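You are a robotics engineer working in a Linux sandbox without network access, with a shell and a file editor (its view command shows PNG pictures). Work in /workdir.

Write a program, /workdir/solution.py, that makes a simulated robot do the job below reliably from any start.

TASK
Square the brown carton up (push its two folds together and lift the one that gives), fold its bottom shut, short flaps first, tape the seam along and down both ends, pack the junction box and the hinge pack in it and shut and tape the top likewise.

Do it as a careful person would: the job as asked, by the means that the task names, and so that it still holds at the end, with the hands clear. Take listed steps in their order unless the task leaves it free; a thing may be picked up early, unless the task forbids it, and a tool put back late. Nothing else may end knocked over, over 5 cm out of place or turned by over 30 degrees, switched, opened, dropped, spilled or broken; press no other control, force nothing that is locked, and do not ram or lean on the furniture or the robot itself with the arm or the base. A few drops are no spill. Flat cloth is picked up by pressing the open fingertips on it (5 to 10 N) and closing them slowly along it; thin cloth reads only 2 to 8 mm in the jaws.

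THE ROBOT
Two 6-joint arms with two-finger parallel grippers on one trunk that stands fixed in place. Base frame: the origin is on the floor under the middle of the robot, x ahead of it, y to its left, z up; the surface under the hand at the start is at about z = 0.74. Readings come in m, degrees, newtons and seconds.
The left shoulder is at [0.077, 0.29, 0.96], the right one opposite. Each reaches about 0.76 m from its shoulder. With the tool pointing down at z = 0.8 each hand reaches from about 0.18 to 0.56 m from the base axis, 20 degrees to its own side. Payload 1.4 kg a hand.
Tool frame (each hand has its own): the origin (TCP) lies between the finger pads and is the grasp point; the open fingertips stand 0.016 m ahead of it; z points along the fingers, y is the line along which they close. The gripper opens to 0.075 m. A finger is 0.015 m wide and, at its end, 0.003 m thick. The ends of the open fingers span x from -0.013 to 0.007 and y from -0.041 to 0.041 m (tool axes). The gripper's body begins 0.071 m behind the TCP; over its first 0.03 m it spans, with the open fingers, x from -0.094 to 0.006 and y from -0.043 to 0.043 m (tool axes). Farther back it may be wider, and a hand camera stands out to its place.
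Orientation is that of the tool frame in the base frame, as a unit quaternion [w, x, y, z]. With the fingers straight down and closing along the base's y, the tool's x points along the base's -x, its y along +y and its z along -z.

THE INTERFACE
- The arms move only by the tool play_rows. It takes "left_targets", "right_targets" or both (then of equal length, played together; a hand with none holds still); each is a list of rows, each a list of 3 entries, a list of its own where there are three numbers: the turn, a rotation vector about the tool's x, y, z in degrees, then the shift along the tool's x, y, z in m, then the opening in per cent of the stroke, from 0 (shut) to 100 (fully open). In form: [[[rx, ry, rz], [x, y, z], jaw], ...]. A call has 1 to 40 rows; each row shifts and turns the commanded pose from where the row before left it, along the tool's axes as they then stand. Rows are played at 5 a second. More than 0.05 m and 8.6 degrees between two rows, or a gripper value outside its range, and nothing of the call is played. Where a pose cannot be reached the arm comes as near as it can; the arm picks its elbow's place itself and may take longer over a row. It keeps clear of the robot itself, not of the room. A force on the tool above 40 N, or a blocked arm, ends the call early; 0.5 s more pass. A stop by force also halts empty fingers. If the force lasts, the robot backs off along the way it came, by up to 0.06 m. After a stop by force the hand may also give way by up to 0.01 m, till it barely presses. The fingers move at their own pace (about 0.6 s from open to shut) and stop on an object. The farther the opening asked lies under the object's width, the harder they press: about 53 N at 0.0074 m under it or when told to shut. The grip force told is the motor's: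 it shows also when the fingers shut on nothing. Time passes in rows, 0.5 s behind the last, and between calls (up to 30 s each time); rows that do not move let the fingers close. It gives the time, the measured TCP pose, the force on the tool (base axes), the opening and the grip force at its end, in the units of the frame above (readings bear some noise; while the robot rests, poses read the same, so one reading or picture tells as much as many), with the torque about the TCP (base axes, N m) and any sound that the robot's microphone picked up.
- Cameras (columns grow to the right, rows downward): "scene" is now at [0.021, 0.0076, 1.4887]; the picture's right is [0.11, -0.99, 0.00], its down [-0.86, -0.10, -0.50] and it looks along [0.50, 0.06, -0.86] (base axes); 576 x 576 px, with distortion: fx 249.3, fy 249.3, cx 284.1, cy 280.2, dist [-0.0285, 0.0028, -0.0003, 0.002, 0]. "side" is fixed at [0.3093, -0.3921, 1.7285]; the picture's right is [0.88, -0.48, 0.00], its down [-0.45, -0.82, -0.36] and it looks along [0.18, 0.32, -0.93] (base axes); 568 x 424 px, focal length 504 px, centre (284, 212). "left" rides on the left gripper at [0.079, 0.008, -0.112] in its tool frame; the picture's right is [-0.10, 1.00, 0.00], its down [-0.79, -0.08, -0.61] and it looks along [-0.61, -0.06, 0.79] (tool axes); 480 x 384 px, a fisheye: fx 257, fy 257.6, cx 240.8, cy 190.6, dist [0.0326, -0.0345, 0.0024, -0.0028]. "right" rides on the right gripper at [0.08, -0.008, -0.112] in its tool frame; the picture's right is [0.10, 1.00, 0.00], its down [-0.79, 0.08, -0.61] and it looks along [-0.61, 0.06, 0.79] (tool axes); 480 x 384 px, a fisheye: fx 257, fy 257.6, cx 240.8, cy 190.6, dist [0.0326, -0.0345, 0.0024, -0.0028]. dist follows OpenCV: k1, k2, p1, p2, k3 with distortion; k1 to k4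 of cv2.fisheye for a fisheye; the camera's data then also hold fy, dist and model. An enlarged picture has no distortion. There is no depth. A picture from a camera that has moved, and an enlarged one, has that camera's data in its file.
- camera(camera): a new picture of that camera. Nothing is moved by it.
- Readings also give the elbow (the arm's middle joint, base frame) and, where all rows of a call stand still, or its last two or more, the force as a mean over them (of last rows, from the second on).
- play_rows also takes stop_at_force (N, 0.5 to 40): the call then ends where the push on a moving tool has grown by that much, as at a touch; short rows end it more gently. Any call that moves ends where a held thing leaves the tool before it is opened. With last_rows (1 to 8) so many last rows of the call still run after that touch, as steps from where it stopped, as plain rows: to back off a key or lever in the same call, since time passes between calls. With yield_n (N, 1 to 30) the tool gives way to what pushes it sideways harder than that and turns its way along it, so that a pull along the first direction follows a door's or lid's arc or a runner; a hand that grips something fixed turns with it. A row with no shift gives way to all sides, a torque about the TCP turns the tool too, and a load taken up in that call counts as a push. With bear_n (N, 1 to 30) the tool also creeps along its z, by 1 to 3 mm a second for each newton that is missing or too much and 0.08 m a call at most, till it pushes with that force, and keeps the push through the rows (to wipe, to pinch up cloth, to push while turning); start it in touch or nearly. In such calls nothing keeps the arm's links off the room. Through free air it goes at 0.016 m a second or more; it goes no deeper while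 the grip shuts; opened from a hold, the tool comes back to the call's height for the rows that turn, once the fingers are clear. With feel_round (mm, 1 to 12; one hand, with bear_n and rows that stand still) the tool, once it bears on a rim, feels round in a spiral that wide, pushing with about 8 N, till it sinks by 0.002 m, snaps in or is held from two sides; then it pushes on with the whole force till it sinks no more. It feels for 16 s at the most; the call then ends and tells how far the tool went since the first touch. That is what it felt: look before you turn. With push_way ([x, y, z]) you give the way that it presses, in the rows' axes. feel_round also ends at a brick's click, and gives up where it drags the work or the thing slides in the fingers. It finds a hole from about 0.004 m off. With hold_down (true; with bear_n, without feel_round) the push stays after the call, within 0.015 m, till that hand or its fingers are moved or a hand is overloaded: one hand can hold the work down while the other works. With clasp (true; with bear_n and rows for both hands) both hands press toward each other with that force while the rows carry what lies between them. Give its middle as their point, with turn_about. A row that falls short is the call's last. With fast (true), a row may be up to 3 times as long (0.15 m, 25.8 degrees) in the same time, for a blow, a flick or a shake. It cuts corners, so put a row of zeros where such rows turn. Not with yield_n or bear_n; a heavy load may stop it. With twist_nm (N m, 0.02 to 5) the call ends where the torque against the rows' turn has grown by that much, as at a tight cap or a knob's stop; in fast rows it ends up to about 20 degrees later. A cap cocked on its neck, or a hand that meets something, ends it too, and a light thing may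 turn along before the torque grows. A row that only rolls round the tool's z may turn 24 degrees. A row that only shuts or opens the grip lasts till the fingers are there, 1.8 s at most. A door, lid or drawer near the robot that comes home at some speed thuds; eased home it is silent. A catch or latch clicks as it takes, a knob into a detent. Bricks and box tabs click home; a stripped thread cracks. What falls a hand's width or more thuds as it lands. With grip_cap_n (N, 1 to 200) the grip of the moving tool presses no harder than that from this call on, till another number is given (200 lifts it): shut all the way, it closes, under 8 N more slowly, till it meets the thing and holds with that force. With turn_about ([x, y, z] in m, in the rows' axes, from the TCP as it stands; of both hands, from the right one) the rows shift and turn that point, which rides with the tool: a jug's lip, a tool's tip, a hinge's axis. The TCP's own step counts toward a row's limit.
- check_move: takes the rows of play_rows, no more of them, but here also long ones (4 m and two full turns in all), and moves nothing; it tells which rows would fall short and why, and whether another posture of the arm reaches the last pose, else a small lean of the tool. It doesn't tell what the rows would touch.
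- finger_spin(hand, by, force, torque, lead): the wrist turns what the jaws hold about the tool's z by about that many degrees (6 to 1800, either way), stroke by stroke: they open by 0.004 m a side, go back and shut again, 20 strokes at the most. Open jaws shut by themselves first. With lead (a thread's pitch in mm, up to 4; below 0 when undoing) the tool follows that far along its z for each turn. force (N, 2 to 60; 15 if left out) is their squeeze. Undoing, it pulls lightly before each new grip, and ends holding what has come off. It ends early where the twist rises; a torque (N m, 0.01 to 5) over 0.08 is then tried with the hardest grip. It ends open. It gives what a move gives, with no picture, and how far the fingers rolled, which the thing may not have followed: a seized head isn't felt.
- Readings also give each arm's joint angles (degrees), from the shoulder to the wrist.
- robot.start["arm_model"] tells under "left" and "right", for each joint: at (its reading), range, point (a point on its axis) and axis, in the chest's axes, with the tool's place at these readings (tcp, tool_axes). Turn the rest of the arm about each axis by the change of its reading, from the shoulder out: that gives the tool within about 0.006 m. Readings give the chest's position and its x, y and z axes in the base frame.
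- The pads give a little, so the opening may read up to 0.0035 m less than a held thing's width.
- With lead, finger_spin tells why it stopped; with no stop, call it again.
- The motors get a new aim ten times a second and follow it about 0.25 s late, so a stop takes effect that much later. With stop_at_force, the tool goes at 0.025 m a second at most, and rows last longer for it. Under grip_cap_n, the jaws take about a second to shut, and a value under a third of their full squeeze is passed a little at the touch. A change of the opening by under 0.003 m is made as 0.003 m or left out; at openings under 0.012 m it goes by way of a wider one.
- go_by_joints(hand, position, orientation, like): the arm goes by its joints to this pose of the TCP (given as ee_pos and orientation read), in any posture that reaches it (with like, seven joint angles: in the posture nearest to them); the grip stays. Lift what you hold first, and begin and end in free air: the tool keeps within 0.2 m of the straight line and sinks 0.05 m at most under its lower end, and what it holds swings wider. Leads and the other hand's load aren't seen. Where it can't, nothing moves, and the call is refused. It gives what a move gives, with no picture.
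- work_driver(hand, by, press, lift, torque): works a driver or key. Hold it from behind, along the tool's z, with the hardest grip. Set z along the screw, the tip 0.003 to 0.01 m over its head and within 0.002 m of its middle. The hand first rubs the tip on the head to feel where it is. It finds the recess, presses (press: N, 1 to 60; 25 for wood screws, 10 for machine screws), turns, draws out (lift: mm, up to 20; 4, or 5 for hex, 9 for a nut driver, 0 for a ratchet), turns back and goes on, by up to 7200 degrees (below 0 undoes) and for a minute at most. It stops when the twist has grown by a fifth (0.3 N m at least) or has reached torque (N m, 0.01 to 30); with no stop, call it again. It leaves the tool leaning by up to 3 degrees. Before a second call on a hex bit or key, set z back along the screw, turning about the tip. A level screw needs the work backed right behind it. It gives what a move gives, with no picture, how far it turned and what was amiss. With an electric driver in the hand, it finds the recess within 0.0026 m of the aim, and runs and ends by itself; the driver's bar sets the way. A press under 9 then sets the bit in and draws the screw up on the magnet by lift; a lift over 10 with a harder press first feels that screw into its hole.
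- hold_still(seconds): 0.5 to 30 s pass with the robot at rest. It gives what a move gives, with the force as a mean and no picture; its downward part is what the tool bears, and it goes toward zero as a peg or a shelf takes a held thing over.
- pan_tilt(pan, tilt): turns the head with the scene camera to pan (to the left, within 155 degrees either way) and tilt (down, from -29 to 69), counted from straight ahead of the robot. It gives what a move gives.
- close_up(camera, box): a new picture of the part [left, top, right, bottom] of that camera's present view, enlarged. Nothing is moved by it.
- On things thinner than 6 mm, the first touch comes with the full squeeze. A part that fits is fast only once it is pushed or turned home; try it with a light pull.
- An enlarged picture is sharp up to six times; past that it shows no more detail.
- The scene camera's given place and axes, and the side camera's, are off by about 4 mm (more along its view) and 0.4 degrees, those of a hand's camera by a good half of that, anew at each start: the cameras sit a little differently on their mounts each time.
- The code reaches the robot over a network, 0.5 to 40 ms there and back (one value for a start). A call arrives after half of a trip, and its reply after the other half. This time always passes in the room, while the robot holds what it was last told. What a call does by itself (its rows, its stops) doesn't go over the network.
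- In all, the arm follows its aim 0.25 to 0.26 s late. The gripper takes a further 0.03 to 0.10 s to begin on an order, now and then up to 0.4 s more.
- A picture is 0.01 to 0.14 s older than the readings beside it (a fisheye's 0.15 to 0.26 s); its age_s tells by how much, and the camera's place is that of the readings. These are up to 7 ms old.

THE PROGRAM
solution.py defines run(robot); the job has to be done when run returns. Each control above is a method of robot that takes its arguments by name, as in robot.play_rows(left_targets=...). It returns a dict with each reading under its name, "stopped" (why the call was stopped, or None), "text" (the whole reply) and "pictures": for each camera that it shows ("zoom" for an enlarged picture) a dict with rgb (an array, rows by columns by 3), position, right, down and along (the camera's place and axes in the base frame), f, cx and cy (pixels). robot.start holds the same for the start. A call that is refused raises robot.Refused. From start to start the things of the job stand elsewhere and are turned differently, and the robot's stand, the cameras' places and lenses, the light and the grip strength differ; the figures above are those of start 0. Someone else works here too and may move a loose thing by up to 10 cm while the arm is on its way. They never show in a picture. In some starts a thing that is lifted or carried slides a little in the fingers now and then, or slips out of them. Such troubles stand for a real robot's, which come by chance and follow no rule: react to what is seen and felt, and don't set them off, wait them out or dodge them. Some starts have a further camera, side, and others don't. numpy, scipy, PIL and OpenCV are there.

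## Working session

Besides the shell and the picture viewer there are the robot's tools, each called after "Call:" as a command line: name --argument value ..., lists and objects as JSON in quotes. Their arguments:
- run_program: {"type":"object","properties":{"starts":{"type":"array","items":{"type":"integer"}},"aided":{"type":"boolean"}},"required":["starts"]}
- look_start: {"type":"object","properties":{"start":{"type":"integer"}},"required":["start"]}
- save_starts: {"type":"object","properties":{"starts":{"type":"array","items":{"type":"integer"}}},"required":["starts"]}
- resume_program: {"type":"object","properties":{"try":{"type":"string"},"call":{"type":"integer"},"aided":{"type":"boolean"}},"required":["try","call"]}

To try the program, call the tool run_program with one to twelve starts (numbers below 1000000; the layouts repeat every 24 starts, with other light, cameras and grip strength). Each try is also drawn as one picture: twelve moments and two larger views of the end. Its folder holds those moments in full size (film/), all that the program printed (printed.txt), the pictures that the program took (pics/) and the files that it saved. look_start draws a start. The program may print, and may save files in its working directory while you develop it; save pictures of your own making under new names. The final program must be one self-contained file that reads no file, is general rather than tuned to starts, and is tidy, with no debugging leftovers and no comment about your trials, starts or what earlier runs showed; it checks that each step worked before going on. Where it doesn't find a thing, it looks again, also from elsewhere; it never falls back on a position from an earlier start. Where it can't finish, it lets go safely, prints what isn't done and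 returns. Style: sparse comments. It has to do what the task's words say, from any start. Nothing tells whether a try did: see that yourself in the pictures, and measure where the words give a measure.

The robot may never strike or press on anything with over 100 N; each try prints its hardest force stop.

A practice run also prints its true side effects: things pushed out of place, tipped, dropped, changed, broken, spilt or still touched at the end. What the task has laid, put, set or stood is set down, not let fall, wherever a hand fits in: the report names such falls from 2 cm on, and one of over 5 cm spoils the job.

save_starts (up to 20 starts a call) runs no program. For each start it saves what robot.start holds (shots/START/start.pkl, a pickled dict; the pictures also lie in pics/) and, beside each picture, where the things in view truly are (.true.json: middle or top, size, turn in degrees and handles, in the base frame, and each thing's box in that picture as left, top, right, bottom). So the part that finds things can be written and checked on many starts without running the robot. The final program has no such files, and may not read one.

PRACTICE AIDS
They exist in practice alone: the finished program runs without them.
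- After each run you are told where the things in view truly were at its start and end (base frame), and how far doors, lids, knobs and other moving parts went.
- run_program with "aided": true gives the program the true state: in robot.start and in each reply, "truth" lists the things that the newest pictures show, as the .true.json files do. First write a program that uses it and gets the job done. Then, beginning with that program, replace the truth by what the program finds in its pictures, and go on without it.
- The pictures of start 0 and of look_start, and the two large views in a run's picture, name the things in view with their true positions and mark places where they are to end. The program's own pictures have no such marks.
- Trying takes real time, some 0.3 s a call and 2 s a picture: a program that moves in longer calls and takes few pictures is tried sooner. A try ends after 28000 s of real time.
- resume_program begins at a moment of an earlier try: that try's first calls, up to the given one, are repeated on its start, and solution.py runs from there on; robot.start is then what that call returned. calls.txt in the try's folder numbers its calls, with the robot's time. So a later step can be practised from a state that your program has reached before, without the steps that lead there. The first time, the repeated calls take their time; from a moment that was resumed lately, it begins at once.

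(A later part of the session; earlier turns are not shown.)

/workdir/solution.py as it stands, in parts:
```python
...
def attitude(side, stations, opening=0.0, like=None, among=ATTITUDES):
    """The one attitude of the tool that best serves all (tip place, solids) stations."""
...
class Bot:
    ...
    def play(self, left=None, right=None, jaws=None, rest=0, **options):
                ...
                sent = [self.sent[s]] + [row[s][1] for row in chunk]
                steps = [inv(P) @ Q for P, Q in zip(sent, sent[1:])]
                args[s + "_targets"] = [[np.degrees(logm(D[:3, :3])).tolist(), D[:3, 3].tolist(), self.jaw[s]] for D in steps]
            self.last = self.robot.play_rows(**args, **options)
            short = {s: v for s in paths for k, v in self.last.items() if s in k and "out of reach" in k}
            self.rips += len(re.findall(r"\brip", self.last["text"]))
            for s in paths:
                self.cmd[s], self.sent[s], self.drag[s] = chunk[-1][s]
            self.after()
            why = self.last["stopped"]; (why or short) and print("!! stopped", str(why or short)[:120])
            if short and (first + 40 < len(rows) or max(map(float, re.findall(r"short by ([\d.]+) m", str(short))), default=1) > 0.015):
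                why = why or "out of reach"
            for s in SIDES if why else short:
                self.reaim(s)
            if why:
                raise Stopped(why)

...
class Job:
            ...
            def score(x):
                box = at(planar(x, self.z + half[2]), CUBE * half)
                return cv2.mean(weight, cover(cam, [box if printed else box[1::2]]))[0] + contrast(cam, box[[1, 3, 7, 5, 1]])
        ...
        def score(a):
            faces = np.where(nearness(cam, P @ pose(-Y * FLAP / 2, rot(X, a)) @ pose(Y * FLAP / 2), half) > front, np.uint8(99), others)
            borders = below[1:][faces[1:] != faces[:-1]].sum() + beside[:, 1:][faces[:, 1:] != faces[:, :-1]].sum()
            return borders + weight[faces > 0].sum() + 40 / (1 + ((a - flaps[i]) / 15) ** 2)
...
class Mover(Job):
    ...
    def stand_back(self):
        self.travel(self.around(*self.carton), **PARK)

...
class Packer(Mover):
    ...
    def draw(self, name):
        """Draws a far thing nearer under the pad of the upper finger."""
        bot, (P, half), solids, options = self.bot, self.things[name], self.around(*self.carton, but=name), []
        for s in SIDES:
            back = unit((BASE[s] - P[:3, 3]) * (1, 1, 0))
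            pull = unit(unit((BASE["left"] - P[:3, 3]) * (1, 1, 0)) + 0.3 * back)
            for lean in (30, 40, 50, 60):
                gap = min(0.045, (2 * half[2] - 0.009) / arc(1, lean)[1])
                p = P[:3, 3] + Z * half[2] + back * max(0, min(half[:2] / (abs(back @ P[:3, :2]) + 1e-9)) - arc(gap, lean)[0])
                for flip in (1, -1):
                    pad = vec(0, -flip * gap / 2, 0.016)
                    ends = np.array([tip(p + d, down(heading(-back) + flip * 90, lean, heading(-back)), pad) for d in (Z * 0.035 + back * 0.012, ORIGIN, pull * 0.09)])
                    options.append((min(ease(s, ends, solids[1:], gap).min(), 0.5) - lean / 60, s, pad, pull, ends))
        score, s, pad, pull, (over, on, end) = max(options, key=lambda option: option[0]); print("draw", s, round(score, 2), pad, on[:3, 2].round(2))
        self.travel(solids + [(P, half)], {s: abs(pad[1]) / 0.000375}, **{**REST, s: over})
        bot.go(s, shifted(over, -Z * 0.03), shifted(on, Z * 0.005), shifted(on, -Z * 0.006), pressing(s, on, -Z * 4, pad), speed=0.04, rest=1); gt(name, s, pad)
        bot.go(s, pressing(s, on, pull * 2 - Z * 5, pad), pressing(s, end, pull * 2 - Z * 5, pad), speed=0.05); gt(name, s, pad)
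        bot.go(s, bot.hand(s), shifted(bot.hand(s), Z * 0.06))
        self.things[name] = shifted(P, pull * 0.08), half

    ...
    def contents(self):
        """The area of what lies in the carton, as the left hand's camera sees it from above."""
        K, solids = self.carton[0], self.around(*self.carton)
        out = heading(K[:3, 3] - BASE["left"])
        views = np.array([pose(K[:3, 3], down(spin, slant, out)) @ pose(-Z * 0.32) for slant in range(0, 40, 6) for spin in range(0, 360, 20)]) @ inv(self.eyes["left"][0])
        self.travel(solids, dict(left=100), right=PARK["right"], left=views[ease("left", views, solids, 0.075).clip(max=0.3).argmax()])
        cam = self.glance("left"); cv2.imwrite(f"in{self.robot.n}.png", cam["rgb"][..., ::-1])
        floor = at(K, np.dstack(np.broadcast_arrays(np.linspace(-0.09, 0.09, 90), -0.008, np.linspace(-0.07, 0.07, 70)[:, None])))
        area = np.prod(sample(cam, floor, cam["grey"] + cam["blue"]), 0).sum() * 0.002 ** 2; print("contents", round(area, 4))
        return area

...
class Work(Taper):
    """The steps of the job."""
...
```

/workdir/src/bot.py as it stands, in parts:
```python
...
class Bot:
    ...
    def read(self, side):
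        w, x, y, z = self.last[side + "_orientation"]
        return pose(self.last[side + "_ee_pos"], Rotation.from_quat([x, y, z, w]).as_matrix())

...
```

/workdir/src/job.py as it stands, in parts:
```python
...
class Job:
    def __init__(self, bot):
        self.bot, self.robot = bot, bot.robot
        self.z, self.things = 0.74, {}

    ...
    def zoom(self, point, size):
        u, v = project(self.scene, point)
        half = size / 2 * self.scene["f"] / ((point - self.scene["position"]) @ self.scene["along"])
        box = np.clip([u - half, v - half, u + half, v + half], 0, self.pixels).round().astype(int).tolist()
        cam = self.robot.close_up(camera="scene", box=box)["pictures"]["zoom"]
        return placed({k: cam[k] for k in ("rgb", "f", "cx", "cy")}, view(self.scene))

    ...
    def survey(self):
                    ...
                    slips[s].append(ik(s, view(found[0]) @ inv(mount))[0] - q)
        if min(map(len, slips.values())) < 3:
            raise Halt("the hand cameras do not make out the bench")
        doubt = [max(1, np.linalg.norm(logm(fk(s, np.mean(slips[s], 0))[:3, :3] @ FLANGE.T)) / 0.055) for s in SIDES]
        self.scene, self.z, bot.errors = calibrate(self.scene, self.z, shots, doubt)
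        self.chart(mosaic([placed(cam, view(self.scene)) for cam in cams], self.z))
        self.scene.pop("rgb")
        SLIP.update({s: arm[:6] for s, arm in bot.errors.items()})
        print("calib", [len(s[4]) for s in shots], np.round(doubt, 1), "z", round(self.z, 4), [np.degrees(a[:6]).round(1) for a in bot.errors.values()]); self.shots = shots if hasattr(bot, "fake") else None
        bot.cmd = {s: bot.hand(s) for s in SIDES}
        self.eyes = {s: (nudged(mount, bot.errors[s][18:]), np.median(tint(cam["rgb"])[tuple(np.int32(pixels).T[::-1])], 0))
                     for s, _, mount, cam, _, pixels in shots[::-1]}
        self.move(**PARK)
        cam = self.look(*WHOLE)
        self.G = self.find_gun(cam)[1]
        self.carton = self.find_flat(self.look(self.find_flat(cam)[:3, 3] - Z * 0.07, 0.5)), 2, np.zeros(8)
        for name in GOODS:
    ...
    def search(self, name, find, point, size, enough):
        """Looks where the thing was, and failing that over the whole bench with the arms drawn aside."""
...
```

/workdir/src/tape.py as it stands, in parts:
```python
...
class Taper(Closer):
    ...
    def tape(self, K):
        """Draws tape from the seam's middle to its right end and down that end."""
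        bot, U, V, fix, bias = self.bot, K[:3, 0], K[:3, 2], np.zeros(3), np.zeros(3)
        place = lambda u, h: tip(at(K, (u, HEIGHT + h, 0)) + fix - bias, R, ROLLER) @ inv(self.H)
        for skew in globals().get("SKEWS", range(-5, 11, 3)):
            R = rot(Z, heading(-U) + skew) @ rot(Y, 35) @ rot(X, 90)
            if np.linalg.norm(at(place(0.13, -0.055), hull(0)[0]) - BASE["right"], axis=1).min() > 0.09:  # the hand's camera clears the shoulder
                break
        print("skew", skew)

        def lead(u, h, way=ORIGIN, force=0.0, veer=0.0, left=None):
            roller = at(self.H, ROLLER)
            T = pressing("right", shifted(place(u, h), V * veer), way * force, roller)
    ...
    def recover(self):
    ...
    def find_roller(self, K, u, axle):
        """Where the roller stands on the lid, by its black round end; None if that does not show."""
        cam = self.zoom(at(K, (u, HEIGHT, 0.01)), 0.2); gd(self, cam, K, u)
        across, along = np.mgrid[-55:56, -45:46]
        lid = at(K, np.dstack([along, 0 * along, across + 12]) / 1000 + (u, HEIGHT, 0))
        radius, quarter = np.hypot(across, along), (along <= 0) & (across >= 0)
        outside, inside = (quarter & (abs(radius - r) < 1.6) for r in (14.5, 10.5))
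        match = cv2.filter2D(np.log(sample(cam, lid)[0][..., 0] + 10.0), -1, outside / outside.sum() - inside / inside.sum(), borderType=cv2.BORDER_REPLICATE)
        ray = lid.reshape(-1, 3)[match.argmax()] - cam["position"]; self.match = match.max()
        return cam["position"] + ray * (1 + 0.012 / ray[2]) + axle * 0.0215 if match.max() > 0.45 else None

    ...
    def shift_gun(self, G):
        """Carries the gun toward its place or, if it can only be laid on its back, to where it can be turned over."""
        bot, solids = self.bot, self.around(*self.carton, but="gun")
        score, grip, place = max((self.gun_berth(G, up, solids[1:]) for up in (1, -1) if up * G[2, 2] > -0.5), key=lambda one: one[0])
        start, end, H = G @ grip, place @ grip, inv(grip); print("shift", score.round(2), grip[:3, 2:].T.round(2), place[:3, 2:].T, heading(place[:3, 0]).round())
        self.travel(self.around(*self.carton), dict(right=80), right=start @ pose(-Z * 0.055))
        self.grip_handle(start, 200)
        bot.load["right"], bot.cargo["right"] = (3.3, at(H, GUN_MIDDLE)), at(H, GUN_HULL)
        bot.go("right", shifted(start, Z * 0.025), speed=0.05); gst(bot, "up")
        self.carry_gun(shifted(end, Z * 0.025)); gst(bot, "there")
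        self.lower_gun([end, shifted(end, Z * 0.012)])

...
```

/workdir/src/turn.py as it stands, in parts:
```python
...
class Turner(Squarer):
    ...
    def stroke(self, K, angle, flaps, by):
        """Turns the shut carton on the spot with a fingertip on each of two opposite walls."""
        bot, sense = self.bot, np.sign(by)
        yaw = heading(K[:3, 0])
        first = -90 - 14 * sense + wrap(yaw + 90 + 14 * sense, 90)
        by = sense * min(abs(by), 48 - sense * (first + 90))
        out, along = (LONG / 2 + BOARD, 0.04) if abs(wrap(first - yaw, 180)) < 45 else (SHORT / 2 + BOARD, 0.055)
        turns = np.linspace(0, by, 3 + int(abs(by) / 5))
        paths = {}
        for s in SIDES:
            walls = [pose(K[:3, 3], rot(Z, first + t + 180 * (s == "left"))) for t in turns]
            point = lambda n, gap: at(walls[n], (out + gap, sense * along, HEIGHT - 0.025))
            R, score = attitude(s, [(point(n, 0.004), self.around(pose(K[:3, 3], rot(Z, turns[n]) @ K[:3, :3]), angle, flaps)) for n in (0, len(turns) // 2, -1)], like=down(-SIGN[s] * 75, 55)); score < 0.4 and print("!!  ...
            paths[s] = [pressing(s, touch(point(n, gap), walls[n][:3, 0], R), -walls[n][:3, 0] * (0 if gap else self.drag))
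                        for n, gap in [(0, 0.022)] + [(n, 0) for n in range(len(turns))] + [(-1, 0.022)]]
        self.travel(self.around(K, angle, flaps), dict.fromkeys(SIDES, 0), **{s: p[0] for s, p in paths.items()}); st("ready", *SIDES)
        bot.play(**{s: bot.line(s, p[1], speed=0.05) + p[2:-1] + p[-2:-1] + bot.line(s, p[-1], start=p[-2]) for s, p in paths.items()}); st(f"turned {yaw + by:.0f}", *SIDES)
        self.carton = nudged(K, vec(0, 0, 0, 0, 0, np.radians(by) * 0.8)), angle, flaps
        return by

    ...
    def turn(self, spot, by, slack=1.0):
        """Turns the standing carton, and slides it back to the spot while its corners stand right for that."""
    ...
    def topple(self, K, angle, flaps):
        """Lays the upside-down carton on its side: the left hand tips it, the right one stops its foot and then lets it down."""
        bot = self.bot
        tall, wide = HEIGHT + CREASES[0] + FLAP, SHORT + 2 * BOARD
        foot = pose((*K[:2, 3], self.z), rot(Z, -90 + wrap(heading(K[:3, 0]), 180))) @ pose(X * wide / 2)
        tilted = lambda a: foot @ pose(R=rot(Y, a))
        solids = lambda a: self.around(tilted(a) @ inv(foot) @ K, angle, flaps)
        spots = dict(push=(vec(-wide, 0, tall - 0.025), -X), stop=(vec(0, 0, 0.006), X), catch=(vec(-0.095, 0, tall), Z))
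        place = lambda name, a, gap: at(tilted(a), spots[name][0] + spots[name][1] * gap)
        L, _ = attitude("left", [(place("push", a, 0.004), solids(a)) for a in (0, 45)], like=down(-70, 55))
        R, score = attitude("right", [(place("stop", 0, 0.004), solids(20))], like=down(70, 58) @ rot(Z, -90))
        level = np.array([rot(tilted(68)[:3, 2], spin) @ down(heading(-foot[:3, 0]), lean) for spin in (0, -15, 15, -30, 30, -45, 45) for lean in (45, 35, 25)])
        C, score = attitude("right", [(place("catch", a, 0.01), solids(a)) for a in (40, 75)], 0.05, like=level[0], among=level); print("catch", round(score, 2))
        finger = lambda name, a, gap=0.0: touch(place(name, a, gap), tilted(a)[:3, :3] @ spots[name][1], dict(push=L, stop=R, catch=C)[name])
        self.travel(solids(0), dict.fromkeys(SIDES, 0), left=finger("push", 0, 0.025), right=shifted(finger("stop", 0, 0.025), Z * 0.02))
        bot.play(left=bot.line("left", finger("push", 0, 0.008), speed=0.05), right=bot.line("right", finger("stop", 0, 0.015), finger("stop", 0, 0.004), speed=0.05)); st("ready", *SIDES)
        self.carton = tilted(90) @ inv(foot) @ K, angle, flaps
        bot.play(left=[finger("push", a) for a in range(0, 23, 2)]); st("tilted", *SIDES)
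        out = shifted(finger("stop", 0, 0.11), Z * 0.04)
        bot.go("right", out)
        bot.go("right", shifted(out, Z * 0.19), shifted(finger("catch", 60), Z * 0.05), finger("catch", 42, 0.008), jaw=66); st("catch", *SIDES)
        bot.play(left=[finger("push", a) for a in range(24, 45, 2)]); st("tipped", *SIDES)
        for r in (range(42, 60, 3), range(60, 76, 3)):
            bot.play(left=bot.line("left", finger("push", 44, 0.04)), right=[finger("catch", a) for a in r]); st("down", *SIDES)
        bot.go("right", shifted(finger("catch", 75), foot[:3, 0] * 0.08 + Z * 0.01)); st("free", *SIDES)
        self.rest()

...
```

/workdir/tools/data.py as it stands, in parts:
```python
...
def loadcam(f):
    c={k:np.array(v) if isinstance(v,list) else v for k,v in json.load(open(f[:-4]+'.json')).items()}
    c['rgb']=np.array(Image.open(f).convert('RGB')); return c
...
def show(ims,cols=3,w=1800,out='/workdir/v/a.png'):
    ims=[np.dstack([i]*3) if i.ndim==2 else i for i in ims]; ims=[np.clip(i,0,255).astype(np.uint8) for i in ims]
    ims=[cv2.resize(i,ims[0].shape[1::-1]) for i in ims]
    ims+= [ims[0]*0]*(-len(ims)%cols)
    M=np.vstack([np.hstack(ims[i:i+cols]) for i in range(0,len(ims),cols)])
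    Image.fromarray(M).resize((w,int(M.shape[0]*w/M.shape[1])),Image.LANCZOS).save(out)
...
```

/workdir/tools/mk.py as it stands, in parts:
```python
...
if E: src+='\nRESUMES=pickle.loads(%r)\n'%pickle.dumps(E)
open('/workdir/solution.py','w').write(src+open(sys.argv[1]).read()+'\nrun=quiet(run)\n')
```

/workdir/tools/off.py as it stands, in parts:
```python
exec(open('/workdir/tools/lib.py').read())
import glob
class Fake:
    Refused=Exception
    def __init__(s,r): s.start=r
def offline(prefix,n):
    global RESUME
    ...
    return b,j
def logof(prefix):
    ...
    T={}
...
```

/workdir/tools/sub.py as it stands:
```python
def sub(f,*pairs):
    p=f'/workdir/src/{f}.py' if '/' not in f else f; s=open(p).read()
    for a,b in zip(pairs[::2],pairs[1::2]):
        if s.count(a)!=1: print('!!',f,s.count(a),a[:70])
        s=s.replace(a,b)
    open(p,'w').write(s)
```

Call:
resume_program --try "127_start114" --call 141 --aided true

```text
start 114: the program ran to its end; ended at 379 s after 67 calls; force stops 0; side effects: carton back bottom is still touched; carton front bottom is still touched; picture: runs/129_start114/film.png
truly, at the start (base frame, m): brown carton middle [0.348, -0.097, 0.74], turned -71.0 degrees; junction box middle [0.33, 0.09, 0.759], turned 3.0 degrees; brown carton inside top [0.311, -0.11, 0.812], turned -71.0 degrees; hinge pack middle [0.479, 0.093, 0.755], turned 113.0 degrees; brown carton front bottom flap middle [0.271, -0.124, 0.74], turned to 0.0 degrees (shut 90.0, open 0.0); brown carton left bottom flap middle [0.265, -0.094, 0.746], turned to 0.0 degrees (shut 90.0, open 0.0); brown carton back bottom flap middle [0.316, -0.256, 0.749], turned to 0.0 degrees (shut 90.0, open 0.0); brown carton left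 wall middle [0.338, -0.069, 0.746], turned to 2.0 degrees (shut 90.0, open 0.0); brown carton back wall middle [0.393, -0.23, 0.749], turned to 178.0 degrees (shut 90.0, open 0.0); brown carton left top flap middle [0.412, -0.044, 0.746], turned to 0.0 degrees (shut 90.0, open 0.0); brown carton front top flap middle [0.425, -0.071, 0.74], turned to 0.0 degrees (shut 90.0, open 0.0); brown carton back top flap middle [0.47, -0.203, 0.749], turned to 0.0 degrees (shut 90.0, open 0.0); red tape gun middle [0.315, -0.486, 0.767], turned 1.0 degrees; leaflet middle [0.656, -0.202, 0.871], turned -95.0 degrees
truly, at the end (base frame, m): brown carton middle [0.362, -0.017, 0.855], turned -107.0 degrees; junction box middle [0.513, 0.312, 0.759], turned 2.0 degrees; brown carton inside top [0.43, -0.037, 0.894], turned -107.0 degrees; hinge pack middle [0.568, 0.144, 0.755], turned 164.0 degrees; brown carton left bottom flap middle [0.449, 0.025, 0.897], turned to 90.0 degrees (shut 90.0, open 0.0); brown carton left wall middle [0.46, 0.059, 0.855], turned to 89.4 degrees (shut 90.0, open 0.0); brown carton right bottom flap middle [0.411, -0.101, 0.897], turned to 90.1 degrees (shut 90.0, open 0.0); brown carton front bottom flap middle [0.396, -0.027, 0.9], turned to 90.3 degrees (shut 90.0, open 0.0); brown carton back bottom flap middle [0.465, -0.049, 0.9], turned to 90.3 degrees (shut 90.0, open 0.0); brown carton right wall middle [0.401, -0.136, 0.855], turned to 89.4 degrees (shut 90.0, open 0.0); brown carton back wall middle [0.499, -0.06, 0.855], turned to 90.6 degrees (shut 90.0, open 0.0); brown carton left top flap middle [0.46, 0.06, 0.777], turned to -0.8 degrees (shut 90.0, open 0.0); brown carton right top flap middle [0.401, -0.135, 0.777], turned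 to 1.1 degrees (shut 90.0, open 0.0); brown carton front top flap middle [0.363, -0.017, 0.774], turned to 1.7 degrees (shut 90.0, open 0.0); brown carton back top flap middle [0.499, -0.06, 0.774], turned to -0.4 degrees (shut 90.0, open 0.0); leaflet middle [0.659, -0.201, 0.871], turned -95.0 degrees
truly, parts that move: brown carton front bottom flap turns from 90 (shut) to 0 (open) degrees: 0 at the start, -0.2 to 90.3 on the way, 90.3 at the end; brown carton left bottom flap turns from 90 (shut) to 0 (open) degrees: 0 at the start, 0 to 103.7 on the way, 90 at the end; brown carton back bottom flap turns from 90 (shut) to 0 (open) degrees: 0 at the start, -55.8 to 90.3 on the way, 90.3 at the end; brown carton left wall turns from 90 (shut) to 0 (open) degrees: 2 at the start, 2 to 135 on the way, 89.4 at the end; brown carton back wall turns from 90 (shut) to 0 (open) degrees: 178 at the start, 45 to 178 on the way, 90.6 at the end; brown carton left top flap turns from 90 (shut) to 0 (open) degrees: 0 at the start, -2.6 to 0 on the way, -0.8 at the end; brown carton front top flap turns from 90 (shut) to 0 (open) degrees: 0 at the start, -0.2 to 6.6 on the way, 1.7 at the end; brown carton back top flap turns from 90 (shut) to 0 (open) degrees: 0 at the start, -2.7 to 4.9 on the way, -0.4 at the end
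```

```bash
cd /workdir && cut -c1-200 runs/128*/out.txt; grep -v fold runs/129*/out.txt | cut -c1-170
```

```text
<carton 0.87> [287] see [ 0.505 -0.025] -96 err [-1 5 -4] [0 0 1] a 93/93 f [90 90 90 90]/[90 90 90 90]
!! again tape gun 0.0
!! moved tape gun
restore [ 0.4706 -0.1972] -90.0 3.984842810711242e-17
berth 1 -6.69 -2.5 -0.43
berth -1 2.02 0.61 2.27
shift 2.02 [[0.17 0.   0.98]
 [0.02 0.   0.  ]] [[-0.     0.    -1.   ]
 [ 0.4   -0.32   0.768]] -120.0
297 handle K506,-30,866 ypr83,0,-90 a87 f90,90,90,90,1,1,1,0 R-185,-25,-6 F-2,0,1 o22
298 up K 506 -30 -97 roller 352 -129 -3 hat 90 131 92 F -1 0 -7 
!! stopped stopped in row 12 (right hand): the held thing left the tool; the commanded pose is now the measured one
!! recover stopped in row 12 (right hand)
!! again tape gun 0.5611510791366907
<tape gun 0.57> restore [ 0.5111 -0.1672] -48.0 3.984842810711243e-17
berth 1 -6.02 -2.28 -0.43
berth -1 2.02 0.73 1.93
shift 2.02 [[0.17 0.   0.98]
 [0.02 0.   0.  ]] [[-0.     0.    -1.   ]
 [ 0.49  -0.36   0.768]] -100.0
315 handle K501,-20,866 ypr83,0,-90 a87 R-143,-25,-54 F-2,-1,2 o0
!! recover the handle is not in the hand
!! again tape gun 0.5686212859613269
!! moved tape gun
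<tape gun 0.57> restore [ 0.4069 -0.1779] -48.0 3.984842810711243e-17
berth 1 -2.55 -1.12 -0.43
berth -1 2.02 0.85 2.39
shift 2.02 [[0.5  0.   0.87]
 [0.02 0.   0.  ]] [[-0.     0.    -1.   ]
 [ 0.37  -0.32   0.768]] -100.0
330 handle R-169,-22,46 F-2,-1,1 o0
!! recover the handle is not in the hand
!! route right 2.6 -2
!! again tape gun 0.564899125156222
<tape gun 0.56> restore [ 0.4078 -0.178 ] -47.0 3.984842810711243e-17
berth 1 -2.46 -1.09 -0.43
berth -1 2.02 0.86 2.39
shift 2.02 [[0.5  0.   0.87]
 [0.02 0.   0.  ]] [[-0.     0.    -1.   ]
 [ 0.37  -0.32   0.768]] -100.0
344 handle R-170,-21,45 F-2,-1,1 o0
!! recover the handle is not in the hand
!! route right 2.4 -1
!! again tape gun 0.5723180928660382
<tape gun 0.57> restore [ 0.408 -0.178] -48.0 3.984842810711243e-17
berth 1 -2.6 -1.14 -0.43
berth -1 2.02 0.86 2.39
shift 2.02 [[0.5  0.   0.87]
 [0.02 0.   0.  ]] [[-0.     0.    -1.   ]
 [ 0.37  -0.32   0.768]] -100.0
358 handle R-170,-23,45 F-2,-1,1 o0
!! recover the handle is not in the hand
!! route right 2.4 -1
!! again tape gun 0.5744452397995705
<tape gun 0.57> restore [ 0.4066 -0.1779] -48.0 3.984842810711243e-17
berth 1 -2.59 -1.13 -0.43
berth -1 2.02 0.85 2.39
shift 2.02 [[0.5  0.   0.87]
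 [0.02 0.   0.  ]] [[-0.     0.    -1.   ]
 [ 0.37  -0.32   0.768]] -100.0
372 handle R-168,-22,46 F-2,0,0 o0
!! recover the handle is not in the hand
!! route right 2.7 -2
<carton 0.91> [378] see [ 0.499 -0.015] -96 err [-1 5 -4] [0 0 1] a 93/93 f [90 90 90 90]/[90 90 90 90]
[142] see [ 0.414 -0.038] -93 err [ 9 3 -4] [0 0 0] a 90/91 f [0 0 0 0]/[ 1 1 -1 -1]
flap -27.0
stand 0.67 right (0.025, -45, 1) -16.0
144 in K405,-41,812 ypr-93,0,0 a91 f0,0,-29,0,1,1,-1,-1 R23,-74,83 F-3,0,-1 o64
145 raised K461,-43,847 ypr-91,0,-21 a90 R23,-65,109 F-3,-1,-2 o49
146 pinch K466,-43,851 ypr-92,0,-25 a90 f0,0,-33,0,2,1,-1,-1 R23,-76,96 F-3,-1,-1 o2
147 over K371,-17,887 ypr-106,0,-61 a89 f0,0,-28,0,1,1,-1,-1 R21,-81,96 F-4,-2,-3 o2
148 down K368,-15,873 ypr-106,1,-65 a95 f0,0,-23,0,7,1,-1,-1 R15,-82,93 F2,0,5 o2
149 loose K373,-16,874 ypr-105,0,-66 a93 f0,0,-23,0,2,1,-1,-1 R19,-83,83 F1,0,1 o23
150 stood K422,-33,855 ypr-105,0,-90 a89 R20,-71,99 F-6,0,-1 o34
151 free R16,-121,125 F-5,-2,-2 o44
[153] see [ 0.429 -0.031] -105 err [ 7 2 -3] [0 0 1] a 91/91 f [0 0 0 0]/[-23 0 0 0]
[154] see [ 0.429 -0.031] -104 err [ 7 2 -3] [0 0 1] a 92/91 f [0 0 0 0]/[-23 0 0 0]
flaps [-24.   0.   0.   0.]
[155] see [ 0.429 -0.031] -104 err [ 7 2 -3] [0 0 1] a 92/91 f [-24 0 0 0]/[-23 0 0 0]
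flaps [-24.   0.   0.   0.]
158 touch L-86,-97,-17 F-2,2,-1 o49 R80,-97,-12 F-4,-2,-1 o38
169 released f0,56,-23,54,1,1,0,-1 L-44,-141,-14 F-4,2,0 o37 R35,-138,-13 F0,0,-2 o38
[170] see [ 0.43 -0.031] -105 err [ 6 2 -3] [0 0 1] a 94/93 f [-24 55 0 55]/[-23 56 0 54]
flaps [-27.  54.   0.  51.]
hold [-0.3 -0.9 -0.3] [ 0.1  0.3 -0.9]
173 held f0,56,-23,97,1,1,0,-1 L-73,-41,-21 F1,0,5 o0
nip 0.78 (20, -4, 0.036)
175 deep f0,138,-23,98,1,1,0,-1 L-73,-40,-21 F0,-1,6 o0 R83,13,-28 F0,1,4 o56
178 nipped f0,153,-23,99,1,1,0,-1 L-74,-40,-20 F0,0,5 o0 R85,12,-28 F0,0,0 o30
179 free f0,88,-23,99,1,1,0,-1 L-74,-40,-20 F0,-1,6 o0 R81,-85,-28 F0,0,-3 o57
[180] see [ 0.427 -0.032] -105 err [ 6 2 -3] [0 0 1] a 93/92 f [-27 90 0 102]/[-23 88 0 99]
flaps [-27.  90.   0.  90.]
roll 0.9 (0, 75)
183 pinch K438,-37,855 ypr-104,0,-90 a87 f0,88,-2,100,0,1,5,-1 L-74,-39,-35 F0,0,5 o0 R72,-88,78 F-1,-1,2 o3
184 rolled K422,-37,855 ypr-109,0,-90 a88 f0,88,62,103,5,1,1,-1 L-76,-38,-26 F0,0,5 o0 R70,-63,36 F2,0,4 o3
187 free K427,-37,855 ypr-108,0,-90 a88 f0,88,32,104,3,1,1,-1 L-76,-37,-29 F0,0,5 o0 R119,-98,45 F1,0,-1 o19
[188] see [ 0.435 -0.035] -107 err [ 8 2 -3] [0 0 1] a 94/92 f [32 90 0 90]/[ 32 88 0 104]
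flaps [33. 90.  0. 90.]
191 held f0,88,32,100,2,1,1,-1 L-72,-39,9 F0,0,4 o0
roll 0.35 (0, 85)
194 pinch K431,-37,855 ypr-107,0,-90 a88 L-71,-37,7 F0,0,5 o0 R60,-98,-66 F-2,-2,1 o3
195 rolled f38,88,32,102,0,1,2,-1 L-70,-37,5 F0,0,5 o0 R61,-85,-31 F-2,0,6 o3
196 out f39,88,32,88,1,1,2,-1 L-102,-101,9 F-3,0,0 o0 R61,-85,-30 F-2,0,6 o3
197 rolled f60,88,32,88,1,1,1,-1 L-102,-103,7 F-2,-1,0 o0 R62,-69,-17 F0,0,7 o3
[198] see [ 0.44 -0.034] -106 err [ 7 3 -3] [0 0 0] a 92/92 f [33 90 63 90]/[32 88 60 88]
199 over L-70,-130,19 F3,-1,0 o75
200 astride L-70,-87,18 F5,0,1 o75
201 back f46,88,36,86,0,1,1,-1 L-71,-93,13 F2,0,3 o75 R62,-81,-27 F2,-1,0 o3
203 free L-71,-94,12 F2,0,2 o75 R115,-81,-27 F0,1,-1 o19
204 on f65,88,57,88,0,1,1,-1 L-71,-72,12 F-1,1,10 o55
205 on f90,90,90,90,2,1,0,-1 L-73,-44,2 F-1,0,19 o40
[206] see [ 0.438 -0.037] -106 err [ 7 2 -3] [0 0 1] a 92/91 f [90 90 90 90]/[90 90 90 90]
taped 0.0
flaps [90. 90. 90. 90.]
[207] see [ 0.438 -0.037] -106 err [ 7 1 -3] [0 0 1] a 92/91 f [90 90 90 90]/[90 90 90 90]
```

```bash
cd /workdir && cat > /tmp/a.py <<'E'
exec(open('/workdir/tools/data.py').read())
L=logof('128_start119')
for l in L:
    if 296<=l['n']<=302: print(l['n'],round(l['r']['clock'],1),np.round(l['r']['right_ee_pos'],3),l['r']['right_opening'],l['r']['right_force'],l['r']['right_joint angles'],l['truth']['red tape gun']['centre'],l['truth']['red tape gun']['handles'],l['truth']['red tape gun']['tilt'])
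fs=sorted(glob.glob('/workdir/runs/128_start119/pics/*zoom.png'))
show([loadcam(f)['rgb'] for f in fs[5:8]],3,1400)
for run in sorted(glob.glob('/workdir/runs/1[12][0-9]_start*')):
    try: L=logof(run[14:])
    except Exception: continue
    s=[(l['n'],re.search(r'row (\d+)',l['r']['stopped']) and re.search(r'row (\d+)',l['r']['stopped'])[1]) for p,l in zip(L,L[1:]) if l['r']['stopped'] and 'left the tool' in l['r']['stopped'] and 'right' in l['r']['stopped'] and p['r']['right_opening']>0.015]
    if s: print(run[14:],s)
E
python3 /tmp/a.py
```

```text
296 537.6 [ 0.469 -0.22   0.903] 0.0601 [-2.3, -1.0, 1.5] [26.6, 23.1, 0.0, 150.9, -76.6, 123.2, -34.5] [0.472, -0.249, 0.836] [[0.475, -0.2, 0.918]] 90
297 539.5 [ 0.47  -0.22   0.903] 0.0218 [-2.4, -0.9, 1.6] [26.4, 23.1, 0.0, 150.8, -76.2, 122.5, -34.7] [0.473, -0.25, 0.837] [[0.475, -0.202, 0.919]] 91
298 540.6 [ 0.469 -0.22   0.925] 0.0218 [-0.7, -0.2, -6.9] [26.4, 16.5, 0.0, 150.7, -69.4, 122.4, -34.8] [0.471, -0.25, 0.858] [[0.474, -0.202, 0.94]] 92
299 544.5 [ 0.483 -0.286  0.915] 0.0 [-0.8, 0.8, -0.4] [14.9, 11.6, 0.0, 121.6, 5.2, 113.3, -46.2] [0.552, -0.277, 0.799] [[0.623, -0.215, 0.781]] 90
300 545.2 [ 0.483 -0.286  0.915] 0.0 [0.1, 0.7, -0.5] [14.9, 11.6, 0.0, 121.6, 5.2, 113.3, -46.2] [0.552, -0.277, 0.799] [[0.623, -0.215, 0.781]] 90
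301 545.9 [ 0.483 -0.285  0.915] 0.0 [0.3, -0.1, 0.3] [15.0, 11.6, 0.0, 121.6, 5.2, 113.3, -46.2] [0.552, -0.277, 0.799] [[0.623, -0.215, 0.781]] 90
302 546.6 [ 0.483 -0.285  0.915] 0.0 [-0.2, 0.3, 0.6] [15.0, 11.6, 0.0, 121.6, 5.2, 113.3, -46.2] [0.552, -0.277, 0.799] [[0.623, -0.215, 0.781]] 90
113_start16 [(274, '10')]
113_start6 [(303, '8')]
113_start8 [(242, '3')]
117_start16 [(390, '8')]
119_start7 [(329, '10')]
121_start55 [(674, '12')]
123_start72 [(268, '13')]
123_start74 [(458, '7')]
123_start77 [(531, '7')]
123_start83 [(237, '10')]
123_start90 [(310, '10'), (430, '1'), (478, '4'), (502, '3'), (548, '2'), (561, '4'), (574, '4')]
126_start105 [(267, '13')]
126_start107 [(287, '15')]
126_start97 [(184, '8')]
126_start98 [(459, '8')]
126_start99 [(296, '10')]
127_start118 [(255, '7'), (597, '6')]
127_start119 [(279, '14')]
128_start119 [(299, '12')]
```

View /workdir/v/a.png

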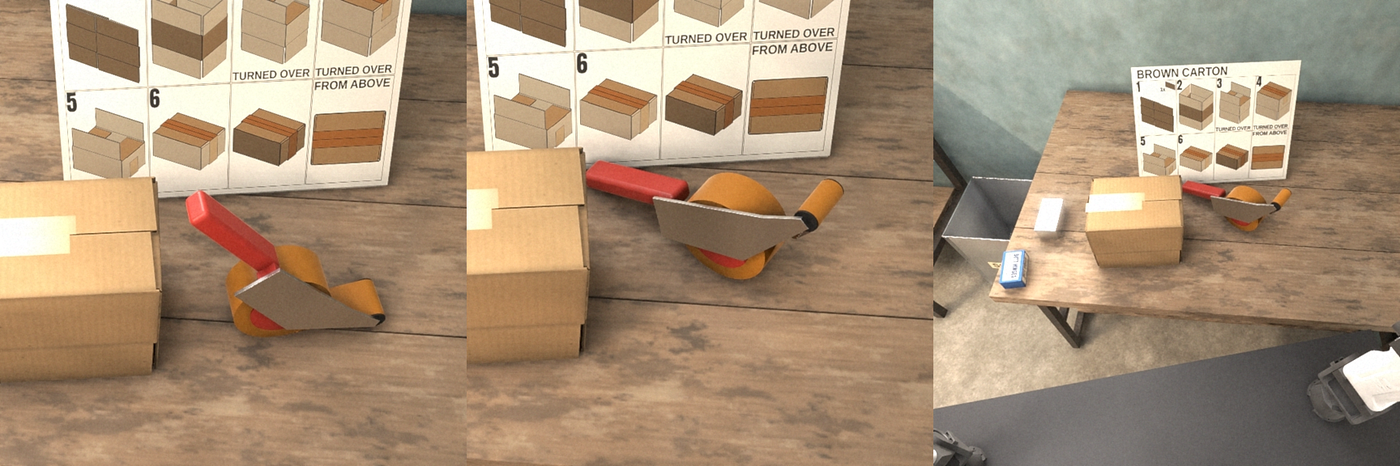

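```bash
cd /workdir && cat > tools/final.py <<'E'
"""Builds the clean single file from src."""
import ast, re, sys
parts = 'kin eye box plan bot job move goods square turn shut tape work main'.split()
src = ''.join(open(f'/workdir/src/{p}.py').read() for p in parts)
DEBUG = {'st', 'gst', 'gs', 'gh', 'gt', 'gv', 'gd', 'snap', 'print', 'cv2.imwrite', 'self.after'}
def debug(n):
    if isinstance(n, ast.Expr):
        v = n.value.values[-1] if isinstance(n.value, ast.BoolOp) else n.value
        return isinstance(v, ast.Call) and ast.unparse(v.func) in DEBUG
    if isinstance(n, ast.Assign): return ast.unparse(n.targets[0]) in ('self.shots', 'self.match')
    if isinstance(n, ast.If): return not n.orelse and all(map(debug, n.body))
    return isinstance(n, ast.FunctionDef) and n.name == 'after'
cuts = []
def walk(n):
    if isinstance(n, ast.FunctionDef) and n.name == 'run': return
    if debug(n): return cuts.append(n)
    for c in ast.iter_child_nodes(n): walk(c)
walk(ast.parse(src))
lines = src.split('\n')
for n in sorted(cuts, key=lambda n: (-n.lineno, -n.col_offset)):
    head, tail = lines[n.lineno - 1][:n.col_offset], lines[n.end_lineno - 1][n.end_col_offset:]
    new = head.rstrip('; ') + tail if head.strip() else head + tail.lstrip('; ')
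    lines[n.lineno - 1:n.end_lineno + isinstance(n, ast.FunctionDef)] = [new] if new.strip() else []
out = re.sub(r'\n{4,}', '\n\n\n', '\n'.join(lines)).strip() + '\n'
tree = ast.parse(out)
open(sys.argv[1] if len(sys.argv) > 1 else '/workdir/solution.py', 'w').write(out)
for f in ast.walk(tree):
    if isinstance(f, ast.FunctionDef):
        names = [n for n in ast.walk(f) if isinstance(n, ast.Name)]
        un = ({n.id for n in names if isinstance(n.ctx, ast.Store)} | {a.arg for a in f.args.args}) - {n.id for n in names if isinstance(n.ctx, ast.Load)} - {'_', 'self'}
        if un: print('unused', f.name, un)
for name in set(re.findall(r'(?:def|class) (\w+)', out)) | set(re.findall(r'\b[A-Z][A-Z_]{2,}\b', out)) | set(re.findall(r'self\.(\w+)', out)):
    if len(re.findall(rf'\b{name}\b', out)) < 2 and f'cv2.{name}' not in out: print('once', name)
L = out.split('\n'); print(len(L), 'lines;', *[(w, sum(len(l) > w for l in L)) for w in (120, 140, 160, 180)], 'semicolons', [i + 1 for i, l in enumerate(L) if ';' in l and '"""' not in l])
E
cat > src/main.py <<'E'


def run(robot):
    work = Work(Bot(robot))
    steps = work.steps()
    try:
        while steps:
            steps[0][1]()
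            steps.pop(0)
    except Exception as why:
        print(f"Stopped because {why}. Not done: {', '.join(name for name, _ in steps)}.")
        if work.carton is None:
            return
        with suppress(Halt, robot.Refused):
            work.recover()
    with suppress(Halt, robot.Refused):
        work.stand_back()
E
python3 - <<'E'
exec(open('/workdir/tools/sub.py').read())
sub('/workdir/src/tape.py','globals().get("SKEWS", range(-5, 11, 3))','range(-5, 11, 3)')
sub('/workdir/src/job.py','self.z, self.things = 0.74, {}','self.z, self.things, self.carton = 0.74, {}, None')
E
python3 tools/final.py /tmp/final.py; cat src/square.py; python3 -c "import black" ; python3 -c "import pyflakes"; python3 -c "import yapf"
```

```text
unused draw {'score'}
unused stroke {'score'}
unused topple {'score'}
unused shift_gun {'score'}
1887 lines; (120, 148) (140, 59) (160, 17) (180, 3) semicolons []


class Squarer(Packer):
    """Opens the flat carton."""

    def flat(self):
        K, angle, flaps = self.carton
        yaw = heading(K[:3, 0])
        return pose((*at(K, -X * arc(SHORT / 2, angle)[0])[:2], self.z), rot(Z, yaw)), yaw, angle, flaps

    def flat_way(self, K):
        """Steps that bring the flat carton between the hands, clear of the leaflet and the gun."""
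        ring = np.array([(u, v, 0) for u in np.linspace(-0.17, 0.17, 11) for v in np.linspace(-0.12, 0.12, 9) if max(abs(u) - 0.16, abs(v) - 0.11) > 0])
        gun = self.fixtures()[1:]

        def cost(x):
            F = planar(x, self.z)
            near, left = at(inv(self.bench) @ F, [(0.055, -0.15, 0), (-0.46, 0, 0)])
            lacks = 0.045 - distance(at(F, ring), [self.leaflet]).min(), 0.05 - distance(at(F, ring), gun).min(), -near[0], left[1]
            off = np.r_[(at(F, -0.07 * X)[:2] - (0.47, self.spot[1] - 0.02)) / (0.08, 0.1), wrap(x[2] + 86) / 22]
            return np.linalg.norm(off) + (np.maximum(lacks, 0) ** 2 / vec(0.025, 0.04, 0.02, 0.04) ** 2).sum()

        way, steps = [vec(*K[:2, 3], heading(K[:3, 0]))], (np.indices((3, 3, 3)).reshape(3, -1).T - 1) * (0.01, 0.01, 3)
        while cost(best := min(way[-1] + steps, key=cost)) < cost(way[-1]) - 0.01:
            way.append(best)
        return np.array([planar(x, self.z + 0.008) for x in way])

    def slide(self, way):
        """Drags the flat carton along its way under the fingertips, as far as both hands reach."""
        bot, solids = self.bot, self.around()
        marks = np.array([(u, v, 0) for u in np.linspace(-0.145, 0.145, 7) for v in (-0.09, -0.06, -0.03, 0.03, 0.09)])
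        paths, reach = {}, {}
        for s in SIDES:
            out = carried(way, marks) - BASE[s]
            paths[s] = np.array([[tip(BASE[s] + d, down(heading(d), np.interp(np.hypot(*d[:2]), (0.3, 0.5), (10, 30)))) for d in row] for row in out])
            reach[s] = np.cumprod((ease(s, paths[s], solids[1:], 0.022) > 0.4) & (carried(inv(self.bench) @ way, marks)[..., 0] > 0.025), 0).sum(0)

        def merit(pair):
            n = min(reach[s][i] for s, i in zip(SIDES, pair))
            hands = [carried(paths[s][:n + 1:3, i], hull(0.022)[0][::2]) for s, i in zip(SIDES, pair)]
            return (n >= min(len(way), 5)) * n * min(np.linalg.norm(np.diff(marks[list(pair)], axis=0)), 0.22) ** 2 * (np.linalg.norm(hands[0][:, None] - hands[1][:, :, None], axis=-1).min() > 0.075)

        pair = max(np.ndindex(len(marks), len(marks)), key=merit)
        chosen = dict(zip(SIDES, pair)) if merit(pair) else dict(right=np.argmax(reach["right"] - np.linalg.norm(marks, axis=1) * 100))
        paths = {s: paths[s][:min(reach[s][i] for s, i in chosen.items()), i] for s, i in chosen.items()}; print("slide", len(way), {s: (marks[i][:2].round(2).tolist(), len(paths[s])) for s, i in chosen.items()})
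        self.travel(solids, dict.fromkeys(paths, 30), **{s: shifted(p[0], Z * 0.03) for s, p in paths.items()})
        travel = {s: np.linalg.norm((p[-1] - p[0])[:3, 3]) + 0.001 for s, p in paths.items()}
        press = {s: 3 + 6 * travel[s] / max(travel.values()) for s in paths}
        bot.play(**{s: bot.line(s, shifted(p[0], -Z * 0.005), pressing(s, p[0], -Z * press[s]), speed=0.07)
                    + [pressing(s, T, ((T - P)[:3, 3] * 22 - Z) * press[s]) for P, T in zip(p, p[1:])] for s, p in paths.items()}, rest=1)
        bot.play(**{s: bot.line(s, bot.hand(s), shifted(bot.hand(s), Z * 0.05)) for s in paths})
        self.travel(solids, **REST)
        self.carton = way[len(paths["right"]) - 1] @ inv(way[0]) @ self.carton[0], *self.carton[1:]

    def zones(self, way):
        return ([(F, vec(0.17, 0.12, 0.1)) for F in way[::-3]] + [(way[-1] @ pose(-X * 0.25), vec(0.1, 0.06, 0.1))]
                + [(pose(self.spot + Y * 0.03, rot(Z, yaw)), vec(0.15, 0.07, 0.1)) for yaw in range(0, 180, 45)])

    def lay_out(self):
        """Clears the goods away and brings the flat carton between the hands."""
        for n in range(3):
            zones = self.zones(self.flat_way(self.carton[0]))
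            for name in sorted(GOODS, key=lambda name: self.things[name][0][0, 3]):
                if self.parking(name, zones)[1] > (0.04 if n else 0.015):
                    self.park(name, zones)
            way = self.flat_way(self.see()[0])
            if len(way) < 5 + 2 * n and at(inv(self.bench) @ way[0], (0.055, -0.138, 0))[0] > 0 or len(way) < 2:
                return
            with self.guarded():
                self.slide(way)
            self.see()

    def take_flap(self, height):
        """The upper long flap juts over the lower short one: a finger feels for the bench, rubs the flap's edge up, and the hand shuts on it."""
        bot, solids = self.bot, self.around(*self.carton)
        C, yaw, *_ = self.flat()
        pad = vec(0, 0.0375, 0.016)
        finger = lambda v, h, lean: tip(at(C, (0.125, v, h)), down(yaw + 180, lean, yaw + 90), pad)
        lean = max(range(44, 18, -3), key=lambda lean: min(4, *(ik("right", finger(v, 0, lean))[1] for v in (-0.13, -0.1))))
        felt = lambda: at(inv(C) @ bot.hand("right"), pad)[2]
        L, _ = attitude("left", [(at(C, (0.085, 0.025, h)), solids + body(finger(-0.1, 0.02, lean))) for h in (0.05, 0.016)], like=down(-60, 45))
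        hold = lambda h: touch(at(C, (0.085, 0.025, h)), Z, L)
        self.travel(solids, dict(left=0, right=100), left=hold(0.04), right=finger(-0.126, 0.03, lean))
        bot.play(left=bot.line("left", hold(0.01), pressing("left", hold(0.01), -Z * 12), speed=0.08))
        for h in (-0.004, -0.008, -0.012):
            bot.go("right", finger(-0.126, h, lean), speed=0.025, rest=1); st(f"table {lean} {felt() * 1000:.1f}", *SIDES)
            if bot.force("right")[2] > 6:
                break
        height += felt() + 0.00012 * bot.force("right")[2]
        bot.go("right", finger(-0.133, height + 0.008, lean), finger(-0.126, height, lean), speed=0.04)
        aim = finger(-0.115, height, lean)
        up = -aim[:3, 1]
        for force in (0, 1, 2, 3):
            bot.go("right", pressing("right", aim, up * force, pad), speed=0.04); st(f"hook {at(inv(C) @ bot.hand('right'), pad)[1] * 1000:.0f} {(felt() - height) * 1000:.1f}", "right")
            aim = aim @ pose(Z * np.clip(0.8 * (felt() - height), -0.003, 0.0015))
        v, h = arc(FLAP, 56 - lean)
        aim = shifted(aim, C[:3, 1] * (FLAP - v) + Z * h)
        bot.go("right", pressing("right", aim, up * 4.5, pad), speed=0.03); st("rubbed", "right")
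        aim = aim @ pose(Y * at(inv(aim) @ C, (0, -CREASES[0], 0)))
        bot.go("right", pressing("right", aim, up * 5), jaw=0, speed=0.03, rest=4, grip_cap_n=50)
        bot.go("right", shifted(aim, Z * 0.012), speed=0.06, rest=1); st("pinch", "right")
        bot.go("left", hold(0.01), hold(0.05))

    def crack_open(self):
        """Lifts the upper wall by its flap, level, while the left hand holds the left fold down."""
        bot, way = self.bot, self.flat_way(self.carton[0])
        moves = way @ inv(way[0])
        moves = moves[:1 + np.cumprod(ik("right", moves[1:] @ bot.cmd["right"])[1] > 3).sum()]
        self.travel(self.around(), left=REST["left"])
        bot.play(right=moves @ bot.cmd["right"]); st(f"moved {len(moves)}/{len(way)}")
        self.carton = moves[-1] @ self.carton[0], *self.carton[1:]
        A = pressing("right", bot.cmd["right"], Z * 2)
        C, yaw, *_ = self.flat()
        L = reaching("left", down(yaw + 80, 32, -45), at(C, (-0.085, -0.02, 0.06)))
        stop = lambda h: tip(at(C, (-0.085, -0.02, h)), L)
        opened = lambda a, force=0: pressing("right", shifted(A, C[:3, :3] @ (rot(Y, -a) @ X - X) * SHORT), C[:3, :3] @ rot(Y, -0.7 * a) @ Z * force)
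        self.move(left=stop(0.05))
        bot.go("left", stop(0.005), speed=0.05)
        bot.go("right", *[opened(a, 3.8) for a in (15, 30, 45)], speed=0.05, rest=2); st("lifted", "right")
        bot.go("right", pressing("right", opened(30), A[:3, 1] * 3), speed=0.06); st("lowered", "right")
        bot.grip("right", 70)
        bot.play(left=bot.line("left", stop(0.06)), right=bot.line("right", shifted(bot.hand("right"), -C[:3, 1] * 0.03 + Z * 0.01))); st("free")

    def push_folds(self, seconds):
        """Pushes the right fold, between the open fingers, toward the left one and holds it well past square, since it springs back."""
        bot = self.bot
        C, yaw, angle, _ = self.flat()
        U, pad = C[:3, 0], vec(0, -0.025, 0.016)
        L = reaching("left", down(yaw + 90, 52, yaw + 20), at(C, (-0.1, -0.01, 0.05)))
        R = reaching("right", down(yaw + 90, 33, yaw + 180), at(C, (0.24, -0.01, 0.09)), at(C, (0.15, -0.01, 0.19)))
        stop = lambda gap, force=0.0: pressing("left", tip(at(C, (-0.104 - gap, -0.01, 0.002 + gap / 4)), L), (U - 0.3 * Z) * force)

        def push(a, force=0.0, gap=0.0):
            u, h = np.subtract(arc(SHORT, a), arc(0.028, max(a, 57)))
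            way = rot(C[:3, 1], -np.interp(a, (0, 30, 90, 110, 130), (0, 15, 42, 50, 76))) @ -U
            return pressing("right", tip(at(C, (0.103 + u + gap, -0.01, 0.004 + h)), R, pad), way * force, pad)

        self.travel(self.around(*self.carton), dict(left=0, right=67), left=shifted(stop(0.025), Z * 0.025), right=shifted(push(angle, gap=0.02), Z * 0.02))
        bot.play(left=bot.line("left", stop(0.012), stop(0, 2), speed=0.05), right=bot.line("right", push(angle, gap=0.012), push(angle), speed=0.05)); st("ready", *SIDES)
        angles = np.arange(angle, 137, 3)
        bot.play(left=[stop(0, 3) if a < 122 else stop((a - 122) * 0.006) for a in angles], right=[push(a, 3) for a in angles] + [push(136, 6)], rest=round(seconds * 5)); st("top", *SIDES)
        bot.play(right=[push(a) for a in range(135, 84, -6)] + [shifted(push(85, gap=0.02), Z * 0.03)]); st("free")

    def square(self):
        def check(angle):
            K, before, flaps = self.carton
            self.carton = K @ pose(X * (arc(SHORT / 2, angle)[0] - arc(SHORT / 2, before)[0])), angle, flaps
            self.rest()
            return self.see(self.carton, (K, before, flaps))[1]

        height = 0.003
        for n in tries(10, "the carton does not square up"):
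            with self.guarded():
                if self.see()[1] > 10:
                    self.push_folds(6 + n // 2)
                    if check(88) > 86:
                        return
                    continue
                self.lay_out()
                self.take_flap(height)
                caught = self.bot.opening("right")
                if not 0.001 < caught < 0.0055:
                    height = np.clip(height + np.sign(caught - 0.003) * 0.0015, 0, 0.006)
                    raise Stopped("the flap is not in the hand")
                self.crack_open()
                self.carton[2][2] = -15
                check(25)Traceback (most recent call last):
  File "<string>", line 1, in <module>
    import black
ModuleNotFoundError: No module named 'black'
Traceback (most recent call last):
  File "<string>", line 1, in <module>
    import pyflakes
ModuleNotFoundError: No module named 'pyflakes'
Traceback (most recent call last):
  File "<string>", line 1, in <module>
    import yapf
ModuleNotFoundError: No module named 'yapf'
```

```bash
cd /workdir && python3 - <<'E'
exec(open('/workdir/tools/sub.py').read())
sub('/workdir/src/goods.py','score, s, pad, pull, (over, on, end) = max(options, key=lambda option: option[0]); print("draw", s, round(score, 2),','_, s, pad, pull, (over, on, end) = max(options, key=lambda option: option[0]); print("draw", s, round(_, 2),')
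sub('/workdir/src/turn.py','R, score = attitude(s, [(point','R, _ = attitude(s, [(point','score < 0.4 and print("!! att", s, round(score, 2))','_ < 0.4 and print("!! att", s, round(_, 2))','R, score = attitude("right", [(place("stop"','R, _ = attitude("right", [(place("stop"','C, score = attitude','C, _ = attitude','print("catch", round(score, 2))','print("catch", round(_, 2))')
sub('/workdir/src/tape.py','score, grip, place = max','_, grip, place = max','print("shift", score.round(2)','print("shift", _.round(2)')
E
python3 tools/final.py && cp solution.py final_130.py
```

```text
1887 lines; (120, 148) (140, 59) (160, 17) (180, 3) semicolons []
```

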